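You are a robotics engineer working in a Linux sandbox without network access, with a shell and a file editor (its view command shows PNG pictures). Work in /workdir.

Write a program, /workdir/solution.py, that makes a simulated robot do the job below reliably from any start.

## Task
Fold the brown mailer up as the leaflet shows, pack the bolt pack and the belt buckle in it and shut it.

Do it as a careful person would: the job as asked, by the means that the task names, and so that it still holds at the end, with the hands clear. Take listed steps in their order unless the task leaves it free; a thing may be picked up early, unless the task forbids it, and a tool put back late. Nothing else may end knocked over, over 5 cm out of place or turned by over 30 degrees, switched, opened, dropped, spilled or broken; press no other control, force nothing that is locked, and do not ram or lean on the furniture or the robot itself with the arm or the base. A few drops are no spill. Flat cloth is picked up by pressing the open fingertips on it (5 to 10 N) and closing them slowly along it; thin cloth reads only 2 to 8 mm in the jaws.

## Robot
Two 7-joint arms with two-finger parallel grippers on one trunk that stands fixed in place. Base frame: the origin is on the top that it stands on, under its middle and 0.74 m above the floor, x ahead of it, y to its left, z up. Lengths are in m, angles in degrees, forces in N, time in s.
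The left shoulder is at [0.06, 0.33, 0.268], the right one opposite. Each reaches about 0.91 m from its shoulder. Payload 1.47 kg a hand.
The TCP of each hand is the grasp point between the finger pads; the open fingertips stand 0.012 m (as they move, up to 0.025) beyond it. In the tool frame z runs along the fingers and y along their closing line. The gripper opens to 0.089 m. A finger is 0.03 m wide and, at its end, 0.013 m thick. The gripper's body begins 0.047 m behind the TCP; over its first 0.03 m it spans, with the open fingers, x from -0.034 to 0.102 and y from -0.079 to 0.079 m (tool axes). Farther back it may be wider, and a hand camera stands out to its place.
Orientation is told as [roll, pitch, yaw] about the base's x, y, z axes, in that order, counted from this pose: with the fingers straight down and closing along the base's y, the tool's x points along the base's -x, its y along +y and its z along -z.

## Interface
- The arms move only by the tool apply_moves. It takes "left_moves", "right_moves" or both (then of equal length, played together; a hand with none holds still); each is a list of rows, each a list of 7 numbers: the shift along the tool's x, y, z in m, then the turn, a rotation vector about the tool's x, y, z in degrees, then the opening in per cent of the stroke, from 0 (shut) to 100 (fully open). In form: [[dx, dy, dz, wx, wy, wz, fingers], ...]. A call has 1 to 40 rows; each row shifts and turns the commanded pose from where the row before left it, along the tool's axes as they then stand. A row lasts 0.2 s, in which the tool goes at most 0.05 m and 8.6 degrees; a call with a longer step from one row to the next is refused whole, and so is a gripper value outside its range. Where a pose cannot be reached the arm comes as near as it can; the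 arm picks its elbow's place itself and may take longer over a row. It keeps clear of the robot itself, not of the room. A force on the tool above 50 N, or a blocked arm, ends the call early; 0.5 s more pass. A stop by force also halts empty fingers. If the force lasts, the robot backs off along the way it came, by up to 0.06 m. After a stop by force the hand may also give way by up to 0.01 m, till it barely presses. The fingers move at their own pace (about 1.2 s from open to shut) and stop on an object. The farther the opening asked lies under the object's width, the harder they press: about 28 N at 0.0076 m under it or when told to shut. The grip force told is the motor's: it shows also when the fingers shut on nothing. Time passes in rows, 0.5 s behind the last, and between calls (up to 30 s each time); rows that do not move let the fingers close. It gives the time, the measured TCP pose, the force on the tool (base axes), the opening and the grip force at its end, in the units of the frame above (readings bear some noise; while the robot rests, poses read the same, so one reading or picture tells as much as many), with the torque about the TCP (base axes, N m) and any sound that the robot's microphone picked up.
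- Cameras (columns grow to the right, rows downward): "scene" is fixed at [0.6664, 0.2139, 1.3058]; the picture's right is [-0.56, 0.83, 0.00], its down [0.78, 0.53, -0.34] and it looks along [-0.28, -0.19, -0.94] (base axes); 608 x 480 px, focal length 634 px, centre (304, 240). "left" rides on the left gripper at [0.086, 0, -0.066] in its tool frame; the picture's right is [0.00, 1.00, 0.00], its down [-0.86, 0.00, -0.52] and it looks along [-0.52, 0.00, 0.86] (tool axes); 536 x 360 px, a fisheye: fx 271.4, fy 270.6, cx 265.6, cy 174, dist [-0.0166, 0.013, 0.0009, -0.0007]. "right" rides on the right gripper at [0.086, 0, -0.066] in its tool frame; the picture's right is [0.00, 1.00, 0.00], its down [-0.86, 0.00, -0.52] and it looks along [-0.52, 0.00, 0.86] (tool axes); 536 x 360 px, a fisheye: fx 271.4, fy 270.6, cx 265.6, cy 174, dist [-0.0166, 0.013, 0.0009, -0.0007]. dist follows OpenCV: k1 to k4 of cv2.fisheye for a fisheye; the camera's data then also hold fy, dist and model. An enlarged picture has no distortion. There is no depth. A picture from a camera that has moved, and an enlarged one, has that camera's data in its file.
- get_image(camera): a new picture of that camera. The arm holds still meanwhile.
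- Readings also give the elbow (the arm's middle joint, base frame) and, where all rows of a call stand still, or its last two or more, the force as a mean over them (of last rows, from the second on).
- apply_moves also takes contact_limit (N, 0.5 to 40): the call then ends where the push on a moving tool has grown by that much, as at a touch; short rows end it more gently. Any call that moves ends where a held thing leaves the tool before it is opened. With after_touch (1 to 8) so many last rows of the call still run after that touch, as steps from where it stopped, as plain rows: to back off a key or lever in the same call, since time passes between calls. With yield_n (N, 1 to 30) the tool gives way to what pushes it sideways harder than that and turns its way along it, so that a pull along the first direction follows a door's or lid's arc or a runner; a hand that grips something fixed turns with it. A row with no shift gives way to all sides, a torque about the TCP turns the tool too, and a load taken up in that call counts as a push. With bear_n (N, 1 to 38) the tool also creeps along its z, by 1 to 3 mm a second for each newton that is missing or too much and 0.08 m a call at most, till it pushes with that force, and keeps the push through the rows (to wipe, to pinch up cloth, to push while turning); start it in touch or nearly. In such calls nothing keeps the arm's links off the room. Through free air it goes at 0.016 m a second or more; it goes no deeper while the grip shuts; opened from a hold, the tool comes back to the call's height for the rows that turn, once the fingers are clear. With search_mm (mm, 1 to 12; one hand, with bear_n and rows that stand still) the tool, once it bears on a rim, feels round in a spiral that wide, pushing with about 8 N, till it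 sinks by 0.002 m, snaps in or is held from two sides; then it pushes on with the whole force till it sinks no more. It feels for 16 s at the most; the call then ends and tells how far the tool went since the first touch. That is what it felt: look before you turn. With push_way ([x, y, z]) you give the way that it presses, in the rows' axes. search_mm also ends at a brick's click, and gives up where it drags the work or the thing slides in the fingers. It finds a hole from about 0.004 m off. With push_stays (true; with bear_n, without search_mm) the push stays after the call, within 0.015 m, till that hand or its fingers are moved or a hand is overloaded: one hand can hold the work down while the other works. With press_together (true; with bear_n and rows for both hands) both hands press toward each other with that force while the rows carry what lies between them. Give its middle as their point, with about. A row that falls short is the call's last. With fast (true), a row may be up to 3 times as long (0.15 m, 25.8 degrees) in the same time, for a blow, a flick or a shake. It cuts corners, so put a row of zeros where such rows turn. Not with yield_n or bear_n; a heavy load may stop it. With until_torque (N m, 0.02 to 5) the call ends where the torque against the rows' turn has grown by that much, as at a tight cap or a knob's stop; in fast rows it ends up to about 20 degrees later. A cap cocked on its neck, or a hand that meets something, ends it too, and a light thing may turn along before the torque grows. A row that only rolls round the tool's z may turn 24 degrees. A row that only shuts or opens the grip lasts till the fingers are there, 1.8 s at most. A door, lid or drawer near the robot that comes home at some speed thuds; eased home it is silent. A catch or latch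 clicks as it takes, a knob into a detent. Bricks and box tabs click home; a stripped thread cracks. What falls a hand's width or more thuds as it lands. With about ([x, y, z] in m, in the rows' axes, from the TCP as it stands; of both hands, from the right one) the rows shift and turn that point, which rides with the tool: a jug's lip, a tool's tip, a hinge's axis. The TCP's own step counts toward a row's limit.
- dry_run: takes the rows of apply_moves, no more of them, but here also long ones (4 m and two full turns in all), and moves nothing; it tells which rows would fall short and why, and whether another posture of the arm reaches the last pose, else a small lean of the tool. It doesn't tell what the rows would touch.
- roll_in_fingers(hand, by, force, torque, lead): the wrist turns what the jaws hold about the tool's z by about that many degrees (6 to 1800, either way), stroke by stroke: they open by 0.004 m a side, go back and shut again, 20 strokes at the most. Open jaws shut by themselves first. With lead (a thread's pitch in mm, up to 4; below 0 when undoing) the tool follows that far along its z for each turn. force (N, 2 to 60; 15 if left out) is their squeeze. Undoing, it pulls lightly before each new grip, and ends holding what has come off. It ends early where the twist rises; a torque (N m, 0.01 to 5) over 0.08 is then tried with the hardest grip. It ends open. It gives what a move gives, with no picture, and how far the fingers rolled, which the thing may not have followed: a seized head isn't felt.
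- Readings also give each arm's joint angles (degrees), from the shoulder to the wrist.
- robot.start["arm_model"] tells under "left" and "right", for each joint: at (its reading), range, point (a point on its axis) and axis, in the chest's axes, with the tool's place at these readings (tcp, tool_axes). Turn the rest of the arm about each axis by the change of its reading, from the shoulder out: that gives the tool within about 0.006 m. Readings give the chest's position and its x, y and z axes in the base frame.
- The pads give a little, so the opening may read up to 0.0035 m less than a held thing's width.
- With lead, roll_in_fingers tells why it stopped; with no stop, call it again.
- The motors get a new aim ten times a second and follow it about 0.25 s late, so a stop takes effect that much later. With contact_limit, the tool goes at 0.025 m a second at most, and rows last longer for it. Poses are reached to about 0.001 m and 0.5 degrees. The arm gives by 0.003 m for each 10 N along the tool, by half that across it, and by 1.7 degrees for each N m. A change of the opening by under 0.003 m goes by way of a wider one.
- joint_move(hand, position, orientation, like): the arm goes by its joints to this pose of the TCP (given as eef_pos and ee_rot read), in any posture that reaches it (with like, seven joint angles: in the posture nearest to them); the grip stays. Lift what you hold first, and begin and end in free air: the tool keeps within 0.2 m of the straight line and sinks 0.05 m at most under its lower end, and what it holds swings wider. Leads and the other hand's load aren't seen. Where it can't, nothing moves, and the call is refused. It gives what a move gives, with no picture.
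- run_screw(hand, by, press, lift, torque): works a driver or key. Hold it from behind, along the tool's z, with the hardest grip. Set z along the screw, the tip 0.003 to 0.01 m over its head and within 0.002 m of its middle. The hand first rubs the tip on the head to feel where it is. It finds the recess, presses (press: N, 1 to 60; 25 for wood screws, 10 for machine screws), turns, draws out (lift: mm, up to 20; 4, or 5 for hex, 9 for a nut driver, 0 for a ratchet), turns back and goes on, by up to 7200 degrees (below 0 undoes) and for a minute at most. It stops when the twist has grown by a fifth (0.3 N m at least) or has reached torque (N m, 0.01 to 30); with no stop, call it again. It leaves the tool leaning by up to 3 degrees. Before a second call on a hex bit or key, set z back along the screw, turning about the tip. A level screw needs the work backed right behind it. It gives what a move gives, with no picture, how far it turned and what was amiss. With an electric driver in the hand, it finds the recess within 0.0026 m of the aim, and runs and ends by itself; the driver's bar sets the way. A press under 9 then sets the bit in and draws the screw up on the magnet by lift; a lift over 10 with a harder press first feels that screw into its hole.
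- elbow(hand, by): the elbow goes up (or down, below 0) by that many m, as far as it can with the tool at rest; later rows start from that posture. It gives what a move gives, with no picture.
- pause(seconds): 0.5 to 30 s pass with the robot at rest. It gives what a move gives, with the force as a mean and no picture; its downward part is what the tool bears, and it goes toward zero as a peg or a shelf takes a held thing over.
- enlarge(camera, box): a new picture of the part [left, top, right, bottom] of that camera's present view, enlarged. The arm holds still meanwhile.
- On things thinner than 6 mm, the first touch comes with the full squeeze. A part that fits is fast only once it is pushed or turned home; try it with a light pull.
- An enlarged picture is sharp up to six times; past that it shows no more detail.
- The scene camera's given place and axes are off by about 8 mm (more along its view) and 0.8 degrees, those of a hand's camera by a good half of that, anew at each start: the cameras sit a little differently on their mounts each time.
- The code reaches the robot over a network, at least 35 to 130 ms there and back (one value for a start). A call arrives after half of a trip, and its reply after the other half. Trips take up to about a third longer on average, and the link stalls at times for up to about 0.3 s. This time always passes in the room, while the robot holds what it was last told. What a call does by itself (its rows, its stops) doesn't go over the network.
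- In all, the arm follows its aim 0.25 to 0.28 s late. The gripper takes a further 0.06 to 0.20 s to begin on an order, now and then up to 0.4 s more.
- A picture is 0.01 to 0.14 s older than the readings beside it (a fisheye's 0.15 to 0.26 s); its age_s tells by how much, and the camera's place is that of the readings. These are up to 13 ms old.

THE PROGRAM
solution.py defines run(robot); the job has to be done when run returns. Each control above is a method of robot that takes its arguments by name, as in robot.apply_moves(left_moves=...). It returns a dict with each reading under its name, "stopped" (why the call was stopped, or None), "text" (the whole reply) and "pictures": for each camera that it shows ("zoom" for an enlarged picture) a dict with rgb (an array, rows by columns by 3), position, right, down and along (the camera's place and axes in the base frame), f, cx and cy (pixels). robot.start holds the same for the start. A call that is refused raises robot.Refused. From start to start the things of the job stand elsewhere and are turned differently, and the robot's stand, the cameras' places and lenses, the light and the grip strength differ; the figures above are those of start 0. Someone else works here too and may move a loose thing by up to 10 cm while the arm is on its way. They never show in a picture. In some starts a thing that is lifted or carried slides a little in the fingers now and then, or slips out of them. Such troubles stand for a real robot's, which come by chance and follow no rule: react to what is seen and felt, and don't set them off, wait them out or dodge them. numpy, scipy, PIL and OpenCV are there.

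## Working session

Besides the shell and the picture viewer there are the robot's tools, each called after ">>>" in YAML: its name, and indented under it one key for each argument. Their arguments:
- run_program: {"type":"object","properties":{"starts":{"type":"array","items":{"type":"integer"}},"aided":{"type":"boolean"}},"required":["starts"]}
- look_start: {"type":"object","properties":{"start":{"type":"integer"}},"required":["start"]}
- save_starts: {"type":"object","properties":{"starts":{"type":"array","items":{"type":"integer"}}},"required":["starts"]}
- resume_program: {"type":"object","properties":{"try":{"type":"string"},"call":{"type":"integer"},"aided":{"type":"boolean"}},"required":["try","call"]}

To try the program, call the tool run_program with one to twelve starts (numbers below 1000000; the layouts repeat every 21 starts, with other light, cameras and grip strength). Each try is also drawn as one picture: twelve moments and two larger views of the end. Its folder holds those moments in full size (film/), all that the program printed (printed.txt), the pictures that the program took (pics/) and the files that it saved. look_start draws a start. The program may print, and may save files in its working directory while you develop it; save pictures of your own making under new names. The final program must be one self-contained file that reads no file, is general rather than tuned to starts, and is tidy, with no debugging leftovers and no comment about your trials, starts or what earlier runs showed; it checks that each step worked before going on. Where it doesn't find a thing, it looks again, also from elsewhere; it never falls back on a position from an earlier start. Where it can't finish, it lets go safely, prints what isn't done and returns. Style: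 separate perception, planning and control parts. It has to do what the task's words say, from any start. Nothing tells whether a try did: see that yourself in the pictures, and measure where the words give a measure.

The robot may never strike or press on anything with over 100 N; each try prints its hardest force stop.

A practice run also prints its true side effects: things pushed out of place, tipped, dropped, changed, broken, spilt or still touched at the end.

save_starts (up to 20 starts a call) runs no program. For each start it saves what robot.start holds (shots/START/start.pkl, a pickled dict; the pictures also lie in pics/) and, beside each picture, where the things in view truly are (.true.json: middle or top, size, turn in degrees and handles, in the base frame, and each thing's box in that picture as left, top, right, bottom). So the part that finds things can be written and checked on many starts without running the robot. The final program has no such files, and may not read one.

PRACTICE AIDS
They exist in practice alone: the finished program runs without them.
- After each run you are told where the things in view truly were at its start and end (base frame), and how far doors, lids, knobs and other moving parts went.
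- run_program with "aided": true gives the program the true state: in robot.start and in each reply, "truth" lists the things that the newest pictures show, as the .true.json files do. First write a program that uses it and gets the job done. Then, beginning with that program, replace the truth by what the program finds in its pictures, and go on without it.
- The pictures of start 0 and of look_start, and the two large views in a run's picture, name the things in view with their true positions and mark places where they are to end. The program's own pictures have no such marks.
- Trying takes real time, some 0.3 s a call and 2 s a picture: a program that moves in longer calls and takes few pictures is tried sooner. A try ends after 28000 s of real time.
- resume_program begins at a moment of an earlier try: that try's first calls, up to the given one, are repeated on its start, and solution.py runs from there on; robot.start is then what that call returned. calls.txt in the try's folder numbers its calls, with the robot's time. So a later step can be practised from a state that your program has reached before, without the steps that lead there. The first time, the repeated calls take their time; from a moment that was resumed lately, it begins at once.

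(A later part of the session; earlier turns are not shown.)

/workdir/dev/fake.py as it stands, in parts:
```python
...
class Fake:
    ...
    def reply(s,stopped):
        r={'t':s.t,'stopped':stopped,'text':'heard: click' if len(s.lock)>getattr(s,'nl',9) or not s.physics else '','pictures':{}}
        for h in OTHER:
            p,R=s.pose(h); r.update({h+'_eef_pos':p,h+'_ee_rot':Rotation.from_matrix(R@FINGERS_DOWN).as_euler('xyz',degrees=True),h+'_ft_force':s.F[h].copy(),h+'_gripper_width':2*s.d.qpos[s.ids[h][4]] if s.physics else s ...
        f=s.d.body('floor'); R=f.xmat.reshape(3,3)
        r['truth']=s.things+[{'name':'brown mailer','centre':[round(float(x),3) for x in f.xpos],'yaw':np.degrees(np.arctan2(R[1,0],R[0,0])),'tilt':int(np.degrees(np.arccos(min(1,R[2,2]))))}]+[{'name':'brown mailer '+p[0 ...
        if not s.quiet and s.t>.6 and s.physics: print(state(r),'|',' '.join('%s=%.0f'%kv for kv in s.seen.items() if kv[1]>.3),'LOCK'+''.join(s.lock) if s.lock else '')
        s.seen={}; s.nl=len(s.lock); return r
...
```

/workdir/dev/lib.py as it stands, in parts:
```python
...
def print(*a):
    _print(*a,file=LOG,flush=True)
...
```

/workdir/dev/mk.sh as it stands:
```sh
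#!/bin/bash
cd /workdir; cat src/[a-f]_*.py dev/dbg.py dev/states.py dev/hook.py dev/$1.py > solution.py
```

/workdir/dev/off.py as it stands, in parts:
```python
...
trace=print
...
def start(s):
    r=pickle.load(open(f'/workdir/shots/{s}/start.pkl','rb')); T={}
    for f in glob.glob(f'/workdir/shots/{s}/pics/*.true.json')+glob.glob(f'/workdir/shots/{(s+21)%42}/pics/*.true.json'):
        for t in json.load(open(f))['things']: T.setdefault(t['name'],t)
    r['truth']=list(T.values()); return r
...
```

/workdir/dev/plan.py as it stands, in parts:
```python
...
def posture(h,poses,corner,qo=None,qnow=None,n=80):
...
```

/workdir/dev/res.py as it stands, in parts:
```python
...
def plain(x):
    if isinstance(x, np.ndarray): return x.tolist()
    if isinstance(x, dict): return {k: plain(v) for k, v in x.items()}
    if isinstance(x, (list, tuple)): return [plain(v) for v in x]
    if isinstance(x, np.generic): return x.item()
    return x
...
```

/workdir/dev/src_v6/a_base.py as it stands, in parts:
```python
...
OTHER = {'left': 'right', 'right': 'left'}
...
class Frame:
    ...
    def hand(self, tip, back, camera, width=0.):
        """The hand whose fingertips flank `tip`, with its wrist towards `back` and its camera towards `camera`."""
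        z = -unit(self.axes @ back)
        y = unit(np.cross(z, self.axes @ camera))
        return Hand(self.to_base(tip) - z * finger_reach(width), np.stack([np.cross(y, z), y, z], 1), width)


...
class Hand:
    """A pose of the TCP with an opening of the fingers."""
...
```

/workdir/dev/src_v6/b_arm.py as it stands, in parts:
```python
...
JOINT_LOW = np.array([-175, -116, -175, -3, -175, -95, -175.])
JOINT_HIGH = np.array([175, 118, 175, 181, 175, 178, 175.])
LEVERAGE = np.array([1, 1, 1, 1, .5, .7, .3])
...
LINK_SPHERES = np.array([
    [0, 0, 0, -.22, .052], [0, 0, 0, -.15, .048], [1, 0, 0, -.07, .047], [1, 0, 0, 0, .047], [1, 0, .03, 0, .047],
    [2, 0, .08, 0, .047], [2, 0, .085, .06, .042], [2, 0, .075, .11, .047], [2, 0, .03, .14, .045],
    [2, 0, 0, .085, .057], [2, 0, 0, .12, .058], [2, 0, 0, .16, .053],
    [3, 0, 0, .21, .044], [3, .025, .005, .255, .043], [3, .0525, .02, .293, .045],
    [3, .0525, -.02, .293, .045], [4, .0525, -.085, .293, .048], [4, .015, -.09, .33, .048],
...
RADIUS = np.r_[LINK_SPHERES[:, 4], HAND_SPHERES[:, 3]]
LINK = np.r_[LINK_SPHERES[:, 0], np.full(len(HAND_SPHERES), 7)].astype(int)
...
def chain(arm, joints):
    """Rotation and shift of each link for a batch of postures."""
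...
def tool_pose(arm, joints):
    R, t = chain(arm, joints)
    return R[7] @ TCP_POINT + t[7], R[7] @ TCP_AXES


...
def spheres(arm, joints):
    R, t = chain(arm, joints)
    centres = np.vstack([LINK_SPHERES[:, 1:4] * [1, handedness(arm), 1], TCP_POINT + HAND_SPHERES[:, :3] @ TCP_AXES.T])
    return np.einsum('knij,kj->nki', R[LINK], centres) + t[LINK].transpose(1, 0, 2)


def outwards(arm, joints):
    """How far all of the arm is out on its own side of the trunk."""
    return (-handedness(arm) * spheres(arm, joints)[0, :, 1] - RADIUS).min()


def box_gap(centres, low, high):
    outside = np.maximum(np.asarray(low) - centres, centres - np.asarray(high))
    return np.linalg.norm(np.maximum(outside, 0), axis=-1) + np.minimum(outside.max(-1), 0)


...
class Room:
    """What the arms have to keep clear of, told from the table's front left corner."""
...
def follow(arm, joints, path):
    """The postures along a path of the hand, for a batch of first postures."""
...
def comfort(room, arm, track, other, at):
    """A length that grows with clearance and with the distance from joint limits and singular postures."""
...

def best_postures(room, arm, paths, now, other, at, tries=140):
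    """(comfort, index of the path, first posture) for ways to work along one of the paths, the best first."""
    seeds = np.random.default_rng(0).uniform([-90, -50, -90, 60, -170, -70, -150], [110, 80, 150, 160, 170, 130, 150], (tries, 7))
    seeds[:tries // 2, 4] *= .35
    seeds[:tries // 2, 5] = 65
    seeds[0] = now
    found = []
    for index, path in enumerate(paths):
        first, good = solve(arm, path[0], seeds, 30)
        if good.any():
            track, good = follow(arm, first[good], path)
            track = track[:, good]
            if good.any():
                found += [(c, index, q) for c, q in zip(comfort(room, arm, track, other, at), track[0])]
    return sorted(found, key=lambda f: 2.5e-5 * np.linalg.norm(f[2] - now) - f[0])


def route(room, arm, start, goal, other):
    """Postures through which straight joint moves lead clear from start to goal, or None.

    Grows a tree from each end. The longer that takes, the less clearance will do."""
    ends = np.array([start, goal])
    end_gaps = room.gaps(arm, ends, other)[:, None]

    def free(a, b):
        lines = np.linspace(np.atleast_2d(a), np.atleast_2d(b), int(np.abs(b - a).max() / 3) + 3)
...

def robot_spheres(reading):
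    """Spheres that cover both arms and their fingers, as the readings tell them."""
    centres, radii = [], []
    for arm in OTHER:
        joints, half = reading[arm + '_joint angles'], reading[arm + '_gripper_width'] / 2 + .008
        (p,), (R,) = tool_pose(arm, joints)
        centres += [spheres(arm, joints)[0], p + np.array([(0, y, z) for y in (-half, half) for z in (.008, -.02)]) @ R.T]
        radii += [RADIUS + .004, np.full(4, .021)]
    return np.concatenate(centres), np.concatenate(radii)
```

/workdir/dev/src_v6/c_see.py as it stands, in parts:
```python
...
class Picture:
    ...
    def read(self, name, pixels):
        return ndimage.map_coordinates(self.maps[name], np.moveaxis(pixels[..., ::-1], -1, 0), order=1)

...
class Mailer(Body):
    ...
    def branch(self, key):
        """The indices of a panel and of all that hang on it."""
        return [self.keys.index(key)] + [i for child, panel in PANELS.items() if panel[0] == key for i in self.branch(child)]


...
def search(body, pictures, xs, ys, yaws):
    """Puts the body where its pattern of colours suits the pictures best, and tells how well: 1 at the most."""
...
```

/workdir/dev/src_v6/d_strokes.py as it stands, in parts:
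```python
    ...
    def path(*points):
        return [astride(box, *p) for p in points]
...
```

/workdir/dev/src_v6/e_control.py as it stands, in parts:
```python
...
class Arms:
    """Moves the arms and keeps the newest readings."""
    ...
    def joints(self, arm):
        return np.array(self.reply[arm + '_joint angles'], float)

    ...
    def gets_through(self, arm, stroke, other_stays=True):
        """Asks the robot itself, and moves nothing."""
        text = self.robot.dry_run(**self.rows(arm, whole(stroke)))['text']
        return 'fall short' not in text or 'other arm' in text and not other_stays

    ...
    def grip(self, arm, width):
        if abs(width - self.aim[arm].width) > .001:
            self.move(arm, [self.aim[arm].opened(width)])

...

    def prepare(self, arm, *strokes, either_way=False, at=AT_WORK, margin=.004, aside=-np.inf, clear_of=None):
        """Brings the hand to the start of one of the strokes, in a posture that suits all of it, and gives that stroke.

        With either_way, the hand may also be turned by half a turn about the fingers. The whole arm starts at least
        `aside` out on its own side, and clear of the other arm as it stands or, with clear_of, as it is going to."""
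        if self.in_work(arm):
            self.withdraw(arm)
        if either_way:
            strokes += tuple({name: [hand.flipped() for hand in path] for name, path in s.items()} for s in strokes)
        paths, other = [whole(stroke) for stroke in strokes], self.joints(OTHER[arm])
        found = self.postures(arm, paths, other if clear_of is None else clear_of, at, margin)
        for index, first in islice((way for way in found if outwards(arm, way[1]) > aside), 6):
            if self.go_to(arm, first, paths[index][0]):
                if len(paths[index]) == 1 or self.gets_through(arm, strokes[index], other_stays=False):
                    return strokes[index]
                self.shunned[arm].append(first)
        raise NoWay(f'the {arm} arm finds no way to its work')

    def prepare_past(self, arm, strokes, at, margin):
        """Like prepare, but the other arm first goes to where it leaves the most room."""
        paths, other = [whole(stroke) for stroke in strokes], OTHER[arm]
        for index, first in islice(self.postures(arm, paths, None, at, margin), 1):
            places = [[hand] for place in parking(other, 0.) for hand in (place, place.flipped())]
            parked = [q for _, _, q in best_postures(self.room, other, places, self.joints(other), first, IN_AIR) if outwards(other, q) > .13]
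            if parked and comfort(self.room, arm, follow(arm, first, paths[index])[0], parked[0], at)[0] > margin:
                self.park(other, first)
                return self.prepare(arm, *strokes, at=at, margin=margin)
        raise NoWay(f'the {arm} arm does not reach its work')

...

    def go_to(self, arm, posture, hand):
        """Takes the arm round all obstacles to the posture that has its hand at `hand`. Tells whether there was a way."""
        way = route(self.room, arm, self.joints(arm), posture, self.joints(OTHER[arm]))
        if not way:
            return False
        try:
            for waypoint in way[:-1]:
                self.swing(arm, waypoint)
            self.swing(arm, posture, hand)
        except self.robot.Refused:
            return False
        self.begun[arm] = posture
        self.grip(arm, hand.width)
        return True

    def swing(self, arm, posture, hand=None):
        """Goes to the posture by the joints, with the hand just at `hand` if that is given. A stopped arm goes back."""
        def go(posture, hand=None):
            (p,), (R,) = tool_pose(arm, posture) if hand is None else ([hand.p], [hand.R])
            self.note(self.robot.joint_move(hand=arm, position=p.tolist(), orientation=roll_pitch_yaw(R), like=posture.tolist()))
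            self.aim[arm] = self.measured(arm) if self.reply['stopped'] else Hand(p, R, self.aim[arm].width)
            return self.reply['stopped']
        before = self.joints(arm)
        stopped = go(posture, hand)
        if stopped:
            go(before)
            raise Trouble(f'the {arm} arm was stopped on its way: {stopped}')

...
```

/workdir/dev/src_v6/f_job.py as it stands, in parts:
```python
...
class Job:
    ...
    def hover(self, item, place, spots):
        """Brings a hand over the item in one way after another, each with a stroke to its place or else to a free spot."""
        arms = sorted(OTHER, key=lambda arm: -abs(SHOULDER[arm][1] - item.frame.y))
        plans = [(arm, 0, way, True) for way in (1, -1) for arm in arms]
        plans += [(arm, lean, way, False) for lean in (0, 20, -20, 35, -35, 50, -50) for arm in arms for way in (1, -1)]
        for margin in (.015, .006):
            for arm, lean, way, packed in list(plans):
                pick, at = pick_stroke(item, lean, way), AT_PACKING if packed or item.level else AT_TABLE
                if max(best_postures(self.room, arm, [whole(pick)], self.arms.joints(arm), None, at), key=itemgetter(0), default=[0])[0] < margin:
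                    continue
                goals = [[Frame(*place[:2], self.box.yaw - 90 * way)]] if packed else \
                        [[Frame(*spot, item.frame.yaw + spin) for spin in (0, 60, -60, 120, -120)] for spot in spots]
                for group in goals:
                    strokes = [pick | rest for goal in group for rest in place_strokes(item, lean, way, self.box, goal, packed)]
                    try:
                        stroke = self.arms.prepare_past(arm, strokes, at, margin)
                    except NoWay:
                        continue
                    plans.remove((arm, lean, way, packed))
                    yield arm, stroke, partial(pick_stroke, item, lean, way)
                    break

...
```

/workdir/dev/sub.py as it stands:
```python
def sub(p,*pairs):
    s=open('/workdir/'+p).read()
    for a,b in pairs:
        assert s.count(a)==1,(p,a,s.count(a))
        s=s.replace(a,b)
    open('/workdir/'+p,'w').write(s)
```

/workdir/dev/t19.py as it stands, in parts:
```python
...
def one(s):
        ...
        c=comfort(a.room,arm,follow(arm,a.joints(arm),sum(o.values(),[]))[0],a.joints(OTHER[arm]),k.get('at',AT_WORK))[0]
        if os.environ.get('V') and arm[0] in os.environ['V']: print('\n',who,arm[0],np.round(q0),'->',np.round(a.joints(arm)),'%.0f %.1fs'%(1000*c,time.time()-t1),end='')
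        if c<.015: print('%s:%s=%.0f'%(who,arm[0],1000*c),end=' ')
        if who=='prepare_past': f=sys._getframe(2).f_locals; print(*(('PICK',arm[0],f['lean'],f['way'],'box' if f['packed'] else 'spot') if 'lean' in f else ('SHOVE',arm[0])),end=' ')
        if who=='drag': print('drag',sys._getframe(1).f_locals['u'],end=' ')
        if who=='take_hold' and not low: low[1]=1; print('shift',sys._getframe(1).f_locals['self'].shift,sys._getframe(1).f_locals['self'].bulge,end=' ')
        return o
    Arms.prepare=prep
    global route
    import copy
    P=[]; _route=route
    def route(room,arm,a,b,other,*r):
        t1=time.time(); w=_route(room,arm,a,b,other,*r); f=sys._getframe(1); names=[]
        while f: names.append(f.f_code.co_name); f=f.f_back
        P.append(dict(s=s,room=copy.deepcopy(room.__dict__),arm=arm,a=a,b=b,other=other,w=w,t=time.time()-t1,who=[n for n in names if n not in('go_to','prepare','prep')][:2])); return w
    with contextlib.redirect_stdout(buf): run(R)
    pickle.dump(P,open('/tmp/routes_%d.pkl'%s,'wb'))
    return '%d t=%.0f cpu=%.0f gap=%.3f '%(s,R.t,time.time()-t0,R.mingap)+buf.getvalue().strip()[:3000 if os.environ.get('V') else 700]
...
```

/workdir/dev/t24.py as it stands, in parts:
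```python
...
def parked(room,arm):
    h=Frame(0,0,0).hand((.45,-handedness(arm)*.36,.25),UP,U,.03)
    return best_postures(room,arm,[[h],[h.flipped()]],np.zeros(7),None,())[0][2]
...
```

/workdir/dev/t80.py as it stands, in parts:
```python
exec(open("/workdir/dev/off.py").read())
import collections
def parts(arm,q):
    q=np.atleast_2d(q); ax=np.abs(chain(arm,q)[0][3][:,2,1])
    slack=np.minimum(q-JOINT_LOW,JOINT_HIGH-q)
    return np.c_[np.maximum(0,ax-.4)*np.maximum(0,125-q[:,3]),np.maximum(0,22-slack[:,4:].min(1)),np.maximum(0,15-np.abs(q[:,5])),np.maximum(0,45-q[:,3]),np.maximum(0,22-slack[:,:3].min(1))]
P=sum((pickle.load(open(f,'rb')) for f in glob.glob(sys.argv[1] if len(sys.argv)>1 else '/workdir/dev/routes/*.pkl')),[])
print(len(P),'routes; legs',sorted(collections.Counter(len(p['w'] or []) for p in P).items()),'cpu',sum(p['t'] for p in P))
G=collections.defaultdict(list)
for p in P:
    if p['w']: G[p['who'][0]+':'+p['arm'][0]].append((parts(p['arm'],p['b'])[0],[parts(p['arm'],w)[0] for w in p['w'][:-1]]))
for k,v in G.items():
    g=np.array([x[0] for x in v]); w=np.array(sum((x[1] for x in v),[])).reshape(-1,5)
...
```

```bash
cd /workdir; cat > dev/t81.py <<'E'
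exec(open("/workdir/dev/off.py").read())
for f in sorted(glob.glob('/workdir/runs/05[45]_*/log.txt')):
  for l in open(f):
    m=re.search(r'DRY \d+ \[(.*?)\] (\w+) hand.*?row (\d+): the arm would meet the robot.s body; short by ([\d.]+)',l)
    if not m: continue
    q=np.array(m[1].split(),float); arm=m[2]; (p,),(R,)=tool_pose(arm,q); row=int(m[3]); sh=float(m[4])
    out=[]
    for d in (.1-sh,.1):
        T=follow(arm,q,[Hand(p,R,0),Hand(p+R[:,2]*d,R,0)])[0][-1]; c=spheres(arm,T)[0]
        g=np.min([box_gap(c,(.044,y,-1),(.076,y,.132))-.051-RADIUS for y in(.33,-.33)],0); g[LINK<5]=1
        s=np.linalg.norm(c[:,None]-c[LINK<=2],axis=2)-RADIUS[:,None]-RADIUS[LINK<=2]; s[LINK<5]=1
        out.append('feet %.3f s%d self %.3f s%d/%d'%(g.min(),g.argmin()-len(LINK_SPHERES),s.min(),s.min(1).argmin()-len(LINK_SPHERES),s.min(0).argmin()))
    print(f[-15:-8],arm[0],row,sh,(p+R[:,2]*.1).round(3),'z',R[:,2].round(2),'y',R[:,1].round(2),'|'.join(out))
E
export OMP_NUM_THREADS=1 OPENBLAS_NUM_THREADS=1; python dev/t81.py | uniq -w 40
```

```text
start49 r 3 0.016 [0.184 0.28  0.032] z [ 0.02  0.57 -0.82] y [-1.    0.04  0.  ] feet 0.012 s12 self 0.202 s-9/11|feet 0.008 s12 self 0.207 s-9/11
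start49 r 3 0.016 [0.177 0.281 0.033] z [ 0.02  0.57 -0.82] y [-1.    0.03 -0.  ] feet 0.007 s12 self 0.187 s-9/7|feet 0.002 s12 self 0.194 s-9/7
start49 r 3 0.016 [0.184 0.277 0.028] z [ 0.02  0.57 -0.82] y [-1.    0.05  0.  ] feet 0.014 s12 self 0.179 s-9/7|feet 0.009 s12 self 0.186 s-9/7
start49 r 3 0.016 [0.19  0.283 0.037] z [ 0.03  0.57 -0.82] y [-1.    0.05 -0.  ] feet 0.016 s12 self 0.199 s-9/7|feet 0.012 s12 self 0.207 s-9/7
start49 r 3 0.016 [0.184 0.278 0.032] z [ 0.02  0.57 -0.82] y [-1.    0.05  0.  ] feet 0.013 s12 self 0.196 s-9/7|feet 0.009 s12 self 0.203 s-9/7
start49 r 3 0.016 [0.182 0.276 0.026] z [ 0.03  0.56 -0.83] y [-1.    0.05  0.  ] feet 0.013 s12 self 0.202 s-9/7|feet 0.009 s12 self 0.209 s-9/7
start49 r 3 0.016 [0.187 0.279 0.031] z [ 0.03  0.57 -0.82] y [ 1.   -0.05  0.  ] feet 0.016 s13 self 0.202 s-9/11|feet 0.011 s13 self 0.207 s-9/11
start49 r 3 0.016 [0.178 0.282 0.035] z [ 0.02  0.57 -0.82] y [ 1.   -0.03  0.01] feet 0.007 s13 self 0.209 s-9/7|feet 0.002 s13 self 0.217 s-9/7
start49 r 3 0.016 [0.181 0.278 0.029] z [ 0.03  0.56 -0.83] y [ 1.   -0.04  0.01] feet 0.012 s13 self 0.186 s-9/7|feet 0.007 s13 self 0.194 s-9/7
start49 r 3 0.016 [0.187 0.282 0.037] z [ 0.03  0.58 -0.81] y [ 1.   -0.04  0.01] feet 0.014 s13 self 0.178 s-9/7|feet 0.010 s13 self 0.185 s-9/7
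start49 r 3 0.016 [0.184 0.283 0.036] z [ 0.03  0.58 -0.82] y [ 1.   -0.05 -0.  ] feet 0.011 s13 self 0.239 s-9/11|feet 0.007 s13 self 0.243 s-9/11
start49 r 3 0.016 [0.191 0.279 0.035] z [ 0.05  0.57 -0.82] y [ 1.   -0.06  0.02] feet 0.019 s13 self 0.213 s-9/7|feet 0.015 s13 self 0.218 s-9/11
start49 l 3 0.018 [0.184 0.281 0.035] z [ 0.03  0.58 -0.82] y [-1.    0.06  0.  ] feet 0.012 s12 self 0.025 s12/0|feet 0.007 s12 self 0.023 s12/0
start49 l 3 0.018 [0.18  0.283 0.031] z [ 0.02  0.57 -0.82] y [-1.    0.05  0.  ] feet 0.009 s12 self 0.022 s12/0|feet 0.003 s12 self 0.021 s12/0
start49 l 3 0.019 [0.181 0.28  0.034] z [ 0.01  0.57 -0.82] y [-1.    0.03  0.01] feet 0.011 s12 self 0.017 s-9/7|feet 0.005 s12 self 0.009 s-9/7
start49 l 3 0.016 [0.182 0.275 0.032] z [ 0.03  0.56 -0.83] y [-1.    0.04 -0.01] feet 0.015 s12 self 0.028 s12/0|feet 0.010 s12 self 0.027 s12/0
start49 l 3 0.016 [0.18  0.28  0.034] z [ 0.02  0.58 -0.82] y [ 1.   -0.04 -0.  ] feet 0.010 s13 self 0.023 s13/0|feet 0.005 s13 self 0.021 s13/0
start49 l 3 0.016 [0.185 0.284 0.036] z [ 0.03  0.58 -0.81] y [ 1.   -0.05  0.  ] feet 0.011 s13 self 0.025 s13/0|feet 0.007 s13 self 0.024 s13/0
start49 l 3 0.016 [0.182 0.285 0.034] z [ 0.02  0.58 -0.82] y [ 1.   -0.02  0.  ] feet 0.009 s13 self 0.022 s13/0|feet 0.004 s13 self 0.021 s13/0
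start49 l 3 0.016 [0.182 0.279 0.033] z [ 0.02  0.57 -0.82] y [ 1.   -0.03  0.  ] feet 0.012 s13 self 0.025 s13/0|feet 0.007 s13 self 0.023 s13/0
start49 l 3 0.018 [0.185 0.281 0.034] z [ 0.03  0.58 -0.82] y [ 1.   -0.06 -0.  ] feet 0.013 s13 self 0.027 s13/0|feet 0.008 s13 self 0.025 s13/0
start49 l 3 0.021 [0.185 0.279 0.035] z [ 0.03  0.57 -0.82] y [ 1.   -0.05 -0.  ] feet 0.015 s13 self 0.028 s13/0|feet 0.009 s13 self 0.026 s13/0
start49 r 3 0.006 [0.189 0.277 0.032] z [ 0.03  0.77 -0.64] y [ 1.   -0.06 -0.01] feet 0.015 s13 self 0.175 s-9/7|feet 0.013 s13 self 0.178 s-9/7
start49 r 3 0.007 [0.185 0.276 0.03 ] z [ 0.03  0.76 -0.64] y [ 1.   -0.06 -0.01] feet 0.012 s13 self 0.192 s-9/7|feet 0.009 s13 self 0.196 s-9/7
start49 r 3 0.007 [0.192 0.28  0.036] z [ 0.05  0.77 -0.64] y [ 1.   -0.05  0.01] feet 0.016 s13 self 0.209 s-9/7|feet 0.014 s13 self 0.213 s-9/7
start49 l 3 0.009 [0.185 0.277 0.032] z [ 0.03  0.76 -0.65] y [ 1.   -0.04  0.  ] feet 0.013 s13 self 0.023 s-9/7|feet 0.009 s13 self 0.020 s-8/6
start49 l 3 0.009 [0.184 0.275 0.032] z [ 0.04  0.76 -0.65] y [ 1.   -0.05 -0.  ] feet 0.013 s13 self 0.028 s13/0|feet 0.010 s13 self 0.026 s13/0
start49 l 3 0.009 [0.181 0.281 0.032] z [ 0.04  0.77 -0.63] y [ 1.   -0.04  0.  ] feet 0.007 s13 self 0.022 s13/0|feet 0.004 s13 self 0.021 s13/0
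start49 l 3 0.009 [0.182 0.284 0.034] z [ 0.04  0.78 -0.62] y [ 1.   -0.04  0.01] feet 0.006 s13 self 0.021 s13/0|feet 0.003 s13 self 0.019 s13/0
start60 r 3 0.013 [0.196 0.368 0.031] z [-0.26  0.72 -0.65] y [0.94 0.35 0.01] feet 0.015 s4 self 0.266 s-9/11|feet 0.008 s4 self 0.269 s-9/11
start60 r 3 0.012 [0.207 0.366 0.033] z [-0.25  0.73 -0.64] y [0.95 0.33 0.01] feet 0.023 s4 self 0.266 s-9/11|feet 0.017 s4 self 0.268 s-9/11
start60 r 3 0.015 [0.186 0.369 0.031] z [-0.28  0.72 -0.63] y [ 0.94  0.35 -0.03] feet 0.005 s13 self 0.266 s-9/11|feet -0.001 s4 self 0.269 s-9/11
start60 l 3 0.013 [0.198 0.369 0.031] z [-0.25  0.72 -0.64] y [0.94 0.33 0.  ] feet 0.014 s4 self 0.027 s-9/7|feet 0.008 s4 self 0.024 s4/0
start60 l 3 0.013 [0.197 0.365 0.032] z [-0.26  0.72 -0.65] y [0.94 0.34 0.  ] feet 0.015 s13 self 0.031 s13/0|feet 0.009 s4 self 0.025 s4/0
start60 l 3 0.013 [0.197 0.366 0.029] z [-0.26  0.71 -0.65] y [ 0.94  0.34 -0.  ] feet 0.015 s13 self 0.031 s13/0|feet 0.009 s4 self 0.024 s4/0
start60 l 3 0.013 [0.201 0.365 0.032] z [-0.25  0.72 -0.65] y [0.94 0.34 0.01] feet 0.018 s13 self 0.034 s13/0|feet 0.012 s4 self 0.028 s4/0
start60 l 3 0.013 [0.199 0.368 0.034] z [-0.26  0.73 -0.64] y [0.94 0.34 0.  ] feet 0.016 s4 self 0.034 s13/0|feet 0.010 s4 self 0.026 s4/0
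```

```bash
cd /workdir; for s in 49 60; do echo == $s; sed -n '/STEP 15/,/STEP 16/p' runs/055_start$s/log.txt | grep -v "DRY\|fit \|NEAR" | cut -c1-150 | awk '{k=$2$3$4$5; if (k!=p) print; p=k}' | head -40; done; sed -n '/^def shove_strokes/,/^def /p' src/d_strokes.py
```

```text
== 49
STEP 15 packing the belt buckle t727 
  t730 r prepare park<find_item [-91  46 119 123 -39  85  42]
  t733 l prepare pictures<find_item [-15 -46  40 147  12  90  90]
 SEEN p37 belt buckle [  0.1848   0.3158 267.4502] 0.0 err [ 0.8 -1.2 -1.5] 
  t748 l prepare park<prepare_past [ 106   35 -124  125   29   78  -30]
  t756 r _predicting<go_to  F[0 0 1] w0.0742 M0.292,-0.072,-59  
  t774 r prepare prepare_past<hover the right arm finds no way to its work
  t784 l prepare park<prepare_past [ 106   35 -124  125   29   78  -30]
  t802 r prepare prepare_past<hover the right arm finds no way to its work
  t807 l prepare park<prepare_past [ 106   35 -124  125   29   78  -30]
  t823 r prepare prepare_past<hover the right arm finds no way to its work
  t834 r prepare park<prepare_past [-38 -19  30 127  10  70 -13]
  t846 l _predicting<go_to  F[1 0 0] w0.0738 M0.292,-0.072,-59  
  t858 l prepare prepare_past<hover the left arm finds no way to its work
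  t867 r prepare park<prepare_past [-35 -19  27 127   9  70 -12]
  t888 l prepare prepare_past<hover the left arm finds no way to its work
  t891 r prepare park<prepare_past [-35 -19  27 127   9  70 -12]
  t894 l prepare prepare_past<hover the left arm finds no way to its work
  t906 l prepare park<prepare_past [-21 -18  26 127   8  70   0]
  t922 r prepare prepare_past<hover the right arm finds no way to its work
  t940 r prepare park<prepare_past [-72  75 122 121 -59 107  58]
  t966 l prepare prepare_past<hover the left arm finds no way to its work
  t978 r prepare park<prepare_past [-73  72 121 121 -58 105  57]
  t986 l _predicting<go_to  F[1 0 0] w0.0000 M0.292,-0.072,-59  
  t986 l prepare prepare_past<shove [ 125   45 -123  163   15   78  -23]
   STOP stopped in row 18 (left hand): the force on the tool changed by as much as was asked; the commanded pose now lies on the row's line, as far al
  t991 l _predicting<shove  F[0 0 0] w0.0000 M0.292,-0.072,-59  True
  t998 l _predicting<shove  F[ 0  1 -1] w0.0000 M0.292,-0.072,-59  
  t1000 l prepare park<shove [ 124   30 -127  125   24   76  -14]
  t1002 r prepare pictures<find_mailer [-85  52 134 135 -28  78 143]
 SEEN p38 [  0.292   -0.0712 -59.7289] err [-0.   0.8 -0.7] fw=90/89 bw=85/85 l=-33/-34 tf=59/61 rfe=90/90 rbe=90/90 row=90/90 rwt=90/91 riw=90/88 lfe
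  t1007 r prepare park<find_item [-77  66 120 122 -54 100  54]
  t1011 l prepare pictures<find_item [ 124   46 -105  126   26  102  145]
 SEEN p39 belt buckle [  0.1791   0.2323 265.1673] 0.0 err [ 1.1 -1.7 -0.8] 
  t1015 l prepare park<prepare_past [ 108   33 -125  125   28   77  151]
  t1022 r prepare prepare_past<hover [  17   65   87  101  -66   83 -149]
  t1026 r _predicting<carry  F[0 0 0] w0.0742 M0.292,-0.072,-59  
  t1028 r _predicting<reach  F[-1 -1  0] w0.0742 M0.292,-0.072,-59  
  t1030 r _predicting<carry  F[-1  0  1] w0.0459 buckle[0.179, 0.234, 0.011]y-94t0 M0.292,-0.072,-59  
  t1035 r _predicting<carry  F[ 0  1 -2] w0.0459 buckle[0.274, -0.045, 0.095]y-150t0 M0.292,-0.072,-59  
== 60
STEP 15 packing the belt buckle t780 
  t783 r prepare park<find_item [ 40 -19 -28 126  -9  71  16]
  t787 l prepare pictures<find_item [-43 -48  47 144  16  91  84]
 SEEN p40 belt buckle [  0.2007   0.355  109.8927] 0.0 err [-1.3  2.   0.9] 
  t795 l prepare park<prepare_past [-32 -20  34 126  12  71  -3]
  t807 r _predicting<go_to  F[0 0 0] w0.0738 pack[0.311, -0.092, 0.012]y-150t0 M0.290,-0.072,-60  
  t823 r prepare prepare_past<hover the right arm finds no way to its work
  t826 l prepare park<prepare_past [-30 -20  32 126  11  71  -2]
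  t836 r prepare prepare_past<hover the right arm finds no way to its work
  t851 r prepare park<prepare_past [ 36 -18 -25 127  -8  70  15]
  t859 l _predicting<go_to  F[-1  1  0] w0.0739 M0.290,-0.072,-60  
  t882 l prepare prepare_past<hover the left arm finds no way to its work
  t892 r prepare park<prepare_past [ 36 -18 -25 127  -8  70  14]
  t896 l _predicting<go_to  F[1 0 1] w0.0000 M0.290,-0.072,-60  
  t896 l prepare prepare_past<shove [  99   47 -117  159   20   80   58]
  t901 l _predicting<shove  F[0 0 0] w0.0000 M0.290,-0.072,-60  
  t906 l _predicting<shove  F[-1  0  0] w0.0000 buckle[0.221, 0.273, 0.011]y101t0 M0.290,-0.072,-60  
  t910 l prepare park<shove [ 131   26 -132  125   19   74  -10]
  t913 r prepare pictures<find_mailer [ 28 -32   2 137  12  71 106]
 SEEN p41 [  0.2895  -0.0717 -59.8986] err [-0.5  0.3  0.1] fw=90/89 bw=85/85 l=-32/-32 tf=60/61 rfe=90/90 rbe=90/90 row=90/90 rwt=90/90 riw=90/89 lfe
  t918 r prepare park<find_item [ 30 -17 -20 127  -6  70  12]
  t921 l prepare pictures<find_item [  92   66 -105  120   37  114  130]
 SEEN p42 belt buckle [  0.2195   0.2752 102.1031] 0.0 err [-1.5  2.2  1.1] 
  t931 l prepare park<prepare_past [ 135   24 -135  125   17   73   -8]
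  t937 r prepare prepare_past<hover [ 68  42  12  74  -9  65 -21]
  t940 r _predicting<carry  F[ 0  0 -1] w0.0738 M0.290,-0.072,-60  
  t942 r _predicting<reach  F[ 0 -1  0] w0.0738 M0.290,-0.072,-60  
  t944 r _predicting<carry  F[-1  0  1] w0.0462 M0.290,-0.072,-60  
  t948 r _predicting<carry  F[ 0  0 -1] w0.0462 buckle[0.291, 0.201, 0.045]y103t0 M0.290,-0.072,-60  
  t953 r _predicting<carry  F[-1  0  0] w0.0528 buckle[0.29, 0.201, 0.011]y102t0 M0.290,-0.072,-60  
  t955 r _predicting<carry  F[1 0 0] w0.0528 M0.290,-0.072,-60  
  t959 r prepare park<carry [ 21 -17 -13 126  -4  70  10]
  t961 r prepare pictures<find_mailer [ 18 -32  10 137  17  72 102]
 SEEN p44 [  0.2893  -0.0714 -59.926 ] err [-0.7  0.6  0.1] fw=90/89 bw=85/85 l=-32/-32 tf=61/61 rfe=90/90 rbe=90/90 row=90/90 rwt=90/90 riw=90/89 lfe
  t966 r prepare park<find_item [ 16 -16  -8 126  -2  70  10]
  t973 l prepare pictures<find_item [ 24 -41   5 150   4  71  -4]
 SEEN p45 belt buckle [  0.2885   0.2036 102.3444] 0.0 err [-1.5  2.6  0.3] 
  t978 l prepare park<prepare_past [-20 -18  24 126   8  71   0]
  t984 r _predicting<go_to  F[ 0 -1  0] w0.0735 M0.290,-0.072,-60  
  t984 r prepare prepare_past<hover [ 34  39  44  90 -29  63 -17]
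def shove_strokes(room, box, item, others):
    """Groups of ways to push an item that cannot be gripped, with the shut fingers; those towards a free spot come first."""
    def stroke(azimuth, back, camera):
        along = bearing(azimuth, 0)
        behind = ((item.frame.origin - item.rim()[:, 0]) @ along).max()
        first, last = (Frame(0, 0, 0).hand(item.frame.origin + (by - behind) * along + .009 * UP, back, camera) for by in (-.028, .07))
        return dict(approach=[first.shifted(.09 * UP)], down=[first], push=[last], leave=[last.shifted(.09 * UP - .01 * along)])

    def distance_left(azimuth):
        return cdist([item.values[:2] + .07 * bearing(azimuth, 0)[:2]], spots).min()
    spots = free_spots(room, box, item, others)
    azimuths = [a for a in item.frame.yaw + np.arange(0, 360, 30) if distance_left(a) < cdist([item.values[:2]], spots).min()]
    return [[stroke(a, back, bearing(a + spin, 0)) for back in (UP, bearing(a, 55), bearing(a - 70, 55), bearing(a + 70, 55))
             for spin in (0, 90, 180, 270)] for a in sorted(azimuths, key=distance_left)]


def backstop_stroke(box):
```

```bash
cd /workdir; python - <<'E'
import sys; sys.path.insert(0,'dev')
from sub import sub
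s=open('src/b_arm.py').read()
a=s.index('def route('); b=s.index('def robot_spheres')
new='''class Route:
    """Straight joint moves that take an arm clear of everything from one posture to another."""

    def __init__(self, room, arm, start, goal, other):
        self.room, self.arm, self.other = room, arm, other
        self.ends = np.array([start, goal])
        self.end_gaps = room.gaps(arm, self.ends, other)[:, None]
        self.rng, self.wanted = np.random.default_rng(0), .027
        way = [start, goal] if self.free(start, goal)[0] else self.search()
        self.waypoints = self.shortened(self.smoothed(self.shortened(way)))[1:] if way else []

    def clearance(self, a, b):
        """The least clearance of each move from a to b. What is near at the route's ends counts only if it stays near."""
        lines = np.linspace(np.atleast_2d(a), np.atleast_2d(b), int(np.abs(b - a).max() / 3) + 3)
        postures = lines.reshape(-1, 7)
        tcp = tool_pose(self.arm, postures)[0].reshape(len(lines), -1, 3)
        direct = np.linalg.norm(tcp - np.linspace(tcp[0], tcp[-1], len(tcp)), axis=2) < .17
        high = tcp[..., 2] > np.minimum(tcp[0, :, 2], tcp[-1, :, 2]) - .04
        gaps = self.room.gaps(self.arm, postures, self.other)
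        gaps[gaps > (self.end_gaps - .002 + .0004 * cdist(postures, self.ends, 'chebyshev')).min(2)] = 1
        return np.where(direct & high, gaps.min(0).reshape(len(lines), -1), -1).min(0)

    def free(self, a, b):
        return self.clearance(a, b) > self.wanted

    def search(self):
        """Grows a tree from each end till they meet. The longer that takes, the less clearance will do."""
        rng, branches = self.rng, [[[end]] for end in self.ends]
        for self.wanted in np.interp(range(500), (120, 300), (.027, .013)):
            grown, far = sorted(branches, key=len)
            tips, far_tips = (np.array([branch[-1] for branch in tree]) for tree in (grown, far))
            aims = np.r_[rng.choice(tips, 20), rng.choice(far_tips, 10)] + rng.normal(size=(30, 7)) * rng.uniform(5, 100, (30, 1))
            aims = np.clip(aims, JOINT_LOW + 8, JOINT_HIGH - 8)
            nearest = cdist(aims * LEVERAGE, tips * LEVERAGE).argmin(1)
            steps = aims - tips[nearest]
            new = tips[nearest] + steps * np.minimum(1, rng.uniform(5, 24, (30, 1)) / np.abs(steps).max(1, keepdims=True))
            good = self.free(tips[nearest], new)
            grown += [grown[i] + [tip] for i, tip in zip(nearest[good], new[good])]
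            if good.any():
                apart = cdist(new[good] * LEVERAGE, far_tips * LEVERAGE)
                i, j = np.unravel_index(apart.argmin(), apart.shape)
                link = np.linspace(new[good][i], far_tips[j], int(apart.min() / 30) + 2)
                if self.free(link[:-1], link[1:]).all():
                    return (grown[i - len(apart)] + list(link[1:-1]) + far[j][::-1])[::1 if grown is branches[0] else -1]
        return None

    def shortened(self, way):
        short, i = way[:1], 0
        while i < len(way) - 1:
            i = next(j for j in range(len(way) - 1, i, -1) if j == i + 1 or self.free(way[i], way[j])[0])
            short.append(way[i])
        return short

    def smoothed(self, way):
        """The way with its corners moved to where the legs are short and well clear, and the postures plain."""
        for spread, i in product((25, 18, 12, 12, 8, 5), range(1, len(way) - 1)):
            steps = self.rng.normal(size=(30, 7)) * spread / LEVERAGE * (self.rng.random((30, 7)) < .5)
            tries = np.clip(np.vstack([way[i], way[i] + steps]), JOINT_LOW + 8, JOINT_HIGH - 8)
            length = sum(np.linalg.norm((tries - way[k]) * LEVERAGE, axis=1) for k in (i - 1, i + 1))
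            clear = np.minimum(self.clearance(way[i - 1], tries), self.clearance(tries, way[i + 1]))
            cost = length + 4 * oddness(self.arm, tries) - 4000 * np.minimum(clear, .05)
            way[i] = tries[np.where(clear > self.wanted, cost, np.inf).argmin()]
        return way


'''
s=s[:a]+new+s[b:]
s=s.replace('''def best_postures(''','''def oddness(arm, joints):
    """Grows, in degrees, as postures come near those that the robot replaces by others when it is sent there."""
    q = np.atleast_2d(joints)
    elbow_tilt = np.maximum(np.abs(chain(arm, q)[0][3][:, 2, 1]) - .4, 0)
    wrist_slack = np.minimum(q - JOINT_LOW, JOINT_HIGH - q)[:, 4:].min(1)
    return np.maximum([elbow_tilt * (125 - q[:, 3]), 25 - wrist_slack, 18 - np.abs(q[:, 5]), 45 - q[:, 3]], 0).sum(0)


def best_postures(''')
open('src/b_arm.py','w').write(s)
E
cat > dev/t82.py <<'E'
exec(open("/workdir/dev/t80.py").read().split("print(len(P)")[0])
import time
from multiprocessing import Pool
def one(p):
    room=Room(); room.__dict__.update(p['room']); t=time.time(); r=Route(room,p['arm'],p['a'],p['b'],p['other']); t=time.time()-t
    def stats(w):
        W=np.array([p['a']]+list(w)); return [len(w),np.linalg.norm(np.diff(W,axis=0)*LEVERAGE,axis=1).sum(),min(.05,min(r.clearance(a,b)[0] for a,b in zip(W,W[1:]))),oddness(p['arm'],W[1:-1]).max() if len(w)>1 else 0]
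    return [t,p['t'],r.wanted]+stats(p['w'])+(stats(r.waypoints) if r.waypoints else [0,0,0,0])
Q=[p for p in P if p['w'] and len(p['w'])>1][::int(os.environ.get('N',4))]
A=np.array(Pool(2).map(one,Q)); print(len(A),'cpu new/old',A[:,:2].sum(0),A[:,:2].max(0),'low clearance',(A[:,2]<.027).sum())
for n,B in(('old',A[:,3:7]),('new',A[:,7:])): print(n,B.mean(0),'clear pct',np.percentile(B[:,2],(5,25,50)),'odd pct',np.percentile(B[:,3],(50,75,90,95,100)))
for p,a in zip(Q,A):
    if a[10]>8 or a[9]<.027: print(p['s'],p['who'],p['arm'],a.round(3),parts(p['arm'],p['a']).round(),parts(p['arm'],p['b']).round())
E
export OMP_NUM_THREADS=1 OPENBLAS_NUM_THREADS=1; time python dev/t82.py
```

```text
155 cpu new/old [387.6105  36.8956] [16.7722  9.2929] low clearance 2
old [  2.6323 140.755    0.039    3.6443] clear pct [0.0283 0.0305 0.0364] odd pct [ 0.      6.0067 12.9005 17.2785 20.7377]
new [  2.5226 141.584    0.0484   0.7755] clear pct [0.0367 0.05   0.05  ] odd pct [ 0.      0.1859  2.3576  4.2563 11.6497]
9 ['fold_wing', 'run'] right [ 1.001  0.055  0.027  2.    40.807  0.05  19.911  2.    60.671  0.05  11.65 ] [[19.  0.  0.  0.  0.]] [[17.  0.  0.  0.  0.]]
8 ['fold_wing', 'run'] right [ 0.993  0.058  0.027  2.    40.807  0.05  19.911  2.    60.671  0.05  11.65 ] [[19.  0.  0.  0.  0.]] [[17.  0.  0.  0.  0.]]
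19 ['fold_wing', 'run'] right [ 0.937  0.063  0.027  2.    40.807  0.05  19.911  2.    60.671  0.05  11.65 ] [[19.  0.  0.  0.  0.]] [[17.  0.  0.  0.  0.]]
12 ['pictures', 'calibrate'] left [ 16.772   9.293   0.013   6.    536.086   0.014  17.025   6.    543.535   0.02    4.684] [[3. 0. 0. 0. 0.]] [[0. 0. 0. 0. 0.]]
18 ['fold_wing', 'run'] right [ 1.223  0.066  0.027  2.    40.807  0.05  19.911  2.    60.671  0.05  11.65 ] [[19.  0.  0.  0.  0.]] [[17.  0.  0.  0.  0.]]
10 ['fold_wing', 'run'] right [ 1.322  0.053  0.027  2.    40.807  0.05  19.911  2.    60.671  0.05  11.65 ] [[19.  0.  0.  0.  0.]] [[17.  0.  0.  0.  0.]]
20 ['fold_wing', 'run'] right [ 1.035  0.061  0.027  2.    40.807  0.05  19.911  2.    60.671  0.05  11.65 ] [[19.  0.  0.  0.  0.]] [[17.  0.  0.  0.  0.]]
real	3m19.727s
user	6m7.694s
sys	0m18.336s
```

```bash
cd /workdir; python - <<'E'
import sys; sys.path.insert(0,'dev')
from sub import sub
sub('src/b_arm.py',
("""        self.waypoints = self.shortened(self.smoothed(self.shortened(way)))[1:] if way else []""",
 """        self.waypoints = self.shortened(self.smoothed(self.shortened(way)))[1:] if way else []"""),
("""        for spread, i in product((25, 18, 12, 12, 8, 5), range(1, len(way) - 1)):
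""","""        for spread, i in product((25, 18, 12, 12, 8, 5), range(1, len(way) - 1)):
            if oddness(self.arm, way[i]) < 1 and self.clearance(np.array(way[i - 1:i + 1]), np.array(way[i:i + 2])).min() > .045:
                continue
"""),
("""                found += [(c, index, q) for c, q in zip(comfort(room, arm, track, other, at), track[0])]
    return sorted(found, key=lambda f: 2.5e-5 * np.linalg.norm(f[2] - now) - f[0])""",
"""                scores = comfort(room, arm, track, other, at)
                costs = 2.5e-5 * np.linalg.norm(track[0] - now, axis=1) + 2e-4 * oddness(arm, track[0]) - scores
                found += [(cost, score, index, first) for cost, score, first in zip(costs, scores, track[0])]
    return [way[1:] for way in sorted(found, key=itemgetter(0))]"""))
s=open('src/e_control.py').read()
a=s.index('    def go_to('); b=s.index('    def swing(')
s=s[:a]+'''    def go_to(self, arm, posture, hand):
        """Takes the arm round all obstacles to the posture that has its hand at `hand`. Tells whether there was a way.

        The robot may take up another posture than it is asked to, so each leg is checked from the readings."""
        for _ in range(4):
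            route = Route(self.room, arm, self.joints(arm), posture, self.joints(OTHER[arm]))
            for waypoint in route.waypoints:
                if route.clearance(self.joints(arm), waypoint)[0] < .8 * route.wanted:
                    break
                last = waypoint is route.waypoints[-1]
                try:
                    self.swing(arm, waypoint, hand if last else None)
                except self.robot.Refused:
                    return False
                if last:
                    self.begun[arm] = posture
                    self.grip(arm, hand.width)
                    return True
            else:
                break
        return False

'''+s[b:]
open('src/e_control.py','w').write(s)
sub('src/e_control.py',
("""        for index, first in islice((way for way in found if outwards(arm, way[1]) > aside), 6):
            if self.go_to(arm, first, paths[index][0]):
                if len(paths[index]) == 1 or self.gets_through(arm, strokes[index], other_stays=False):
                    return strokes[index]
                self.shunned[arm].append(first)
""","""        for index, first in islice((way for way in found if outwards(arm, way[1]) > aside), 5):
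            if self.go_to(arm, first, paths[index][0]):
                as_planned = np.abs(self.joints(arm) - first).max() < 10
                if len(paths[index]) == 1 or ((as_planned or self.comfort(arm, self.joints(arm), paths[index], other, at) > 0)
                                              and self.gets_through(arm, strokes[index], other_stays=False)):
                    return strokes[index]
                self.shunned[arm].append(first)
"""),
("""            if parked and comfort(self.room, arm, follow(arm, first, paths[index])[0], parked[0], at)[0] > margin:""",
 """            if parked and self.comfort(arm, first, paths[index], parked[0], at) > margin:"""),
("""    def prepare(self, arm,""","""    def comfort(self, arm, first, path, other, at):
        track, arrived = follow(arm, first, path)
        return comfort(self.room, arm, track, other, at)[0] if arrived[0] else -np.inf

    def prepare(self, arm,"""))
sub('src/f_job.py',("for margin in (.015, .006):","for margin in (.018, .012):"))
open('dev/hook.py','a').write('''
_swing = Arms.swing
def _swinging(self, arm, posture, hand=None):
    q0 = self.joints(arm)
    try: return _swing(self, arm, posture, hand)
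    except BaseException as e: trace('   SWING', repr(e)[:200]); raise
    finally:
        q = self.joints(arm); d = np.abs(q - posture).max(); e = np.linalg.norm(spheres(arm, q) - spheres(arm, posture), axis=2).max()
        L = np.linspace(q0, q, 30); g = self.room.gaps(arm, L, self.joints(OTHER[arm]))
        print('J', arm[0], int(hand is not None), *q0.round(1), *posture.round(1), *q.round(1), '%.3f %.3f %.1f' % (e, g[:10].min(), self.reply['t']), file=JLOG, flush=True)
        if e > .04 or g[:10].min() < .008: trace('   OFF t%.0f' % self.reply['t'], arm[0], 'goal' if hand else 'way', q0.round(), posture.round(), q.round(), 'moved %.3f gap %.3f #%d odd %.0f' % (e, g[:10].min(), g[:10].min(1).argmin(), oddness(arm, posture)[0]))
JLOG = open('joints.txt', 'w')
Arms.swing = _swinging
_route = Route.__init__
def _routing(self, room, arm, start, goal, other):
    _route(self, room, arm, start, goal, other)
    if self.wanted < .027 or not self.waypoints: trace('   ROUTE', arm[0], '%.3f' % self.wanted, len(self.waypoints), start.round(), goal.round())
Route.__init__ = _routing
''')
s=open('dev/t19.py').read()
a=s.index("    global route"); b=s.index("    with contextlib")
s=s[:a]+'''    import copy
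    P=[]; _ri=Route.__init__
    def ri(r,room,arm,a,b,other):
        t1=time.time(); _ri(r,room,arm,a,b,other); f=sys._getframe(1); names=[]
        while f: names.append(f.f_code.co_name); f=f.f_back
        P.append(dict(s=s,room=copy.deepcopy(room.__dict__),arm=arm,a=a,b=b,other=other,w=r.waypoints,t=time.time()-t1,who=[n for n in names if n not in('go_to','prepare','prep')][:2]))
    Route.__init__=ri
'''+s[b:]
open('dev/t19.py','w').write(s)
E
export OMP_NUM_THREADS=1 OPENBLAS_NUM_THREADS=1; timeout 570 python dev/t19.py "[0,1,3,7,11,12,18,20]" | cut -c1-330
```

```text
0 t=648 cpu=48 gap=0.016 drag -0.125 shift 0.02 (0.06, -0.02) PICK l 0 1 box PICK l 0 1 box The mailer is folded, packed and shut.
1 t=725 cpu=97 gap=0.009 -picturr0 -picturr0 -picturr0 -picturr0 -dragr0 drag 0.125 drag 0 shift 0 (0.06, -0.02) take_hold:l=10 take_hold:l=13 PICK l -20 1 spot PICK r 0 1 spot PICK l 0 -1 box PICK r -20 1 spot PICK r 0 1 box The mailer is folded, packed and shut.
3 t=705 cpu=91 gap=0.009 drag:r=12 drag -0.125 shift 0 (0.06, -0.02) take_hold:l=10 take_hold:l=13 PICK r 0 1 box SHOVE r PICK r 0 1 spot PICK r 0 1 box The mailer is folded, packed and shut.
7 t=666 cpu=62 gap=0.015 -picturr0 -picturr0 -picturr0 -picturr0 drag -0.125 shift 0 (0.06, -0.02) PICK l 0 1 box prepare_past:l=15 SHOVE l PICK r 0 1 box The mailer is folded, packed and shut.
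11 t=720 cpu=69 gap=0.018 drag -0.125 shift 0 (0.06, -0.02) prepare_past:l=10 SHOVE l PICK r -20 1 spot PICK l 0 1 box PICK r 0 1 spot PICK r 0 1 box The mailer is folded, packed and shut.
12 t=699 cpu=105 gap=0.019 drag -0.125 shift 0 (0.06, -0.02) PICK l 20 -1 spot PICK l 0 1 box PICK l 0 -1 spot PICK r 0 1 box The mailer is folded, packed and shut.
18 t=726 cpu=131 gap=0.006 -picturr0 -picturr0 -picturr0 -picturr0 drag 0 shift 0 (0.06, -0.02) PICK r 0 1 spot PICK l 0 1 box prepare_past:l=6 SHOVE l PICK l 0 1 spot PICK r 0 1 box The mailer is folded, packed and shut.
20 t=671 cpu=58 gap=0.020 drag -0.125 shift 0 (0.06, -0.02) PICK l 0 1 box PICK l 0 1 spot PICK r 0 1 box The mailer is folded, packed and shut.
```

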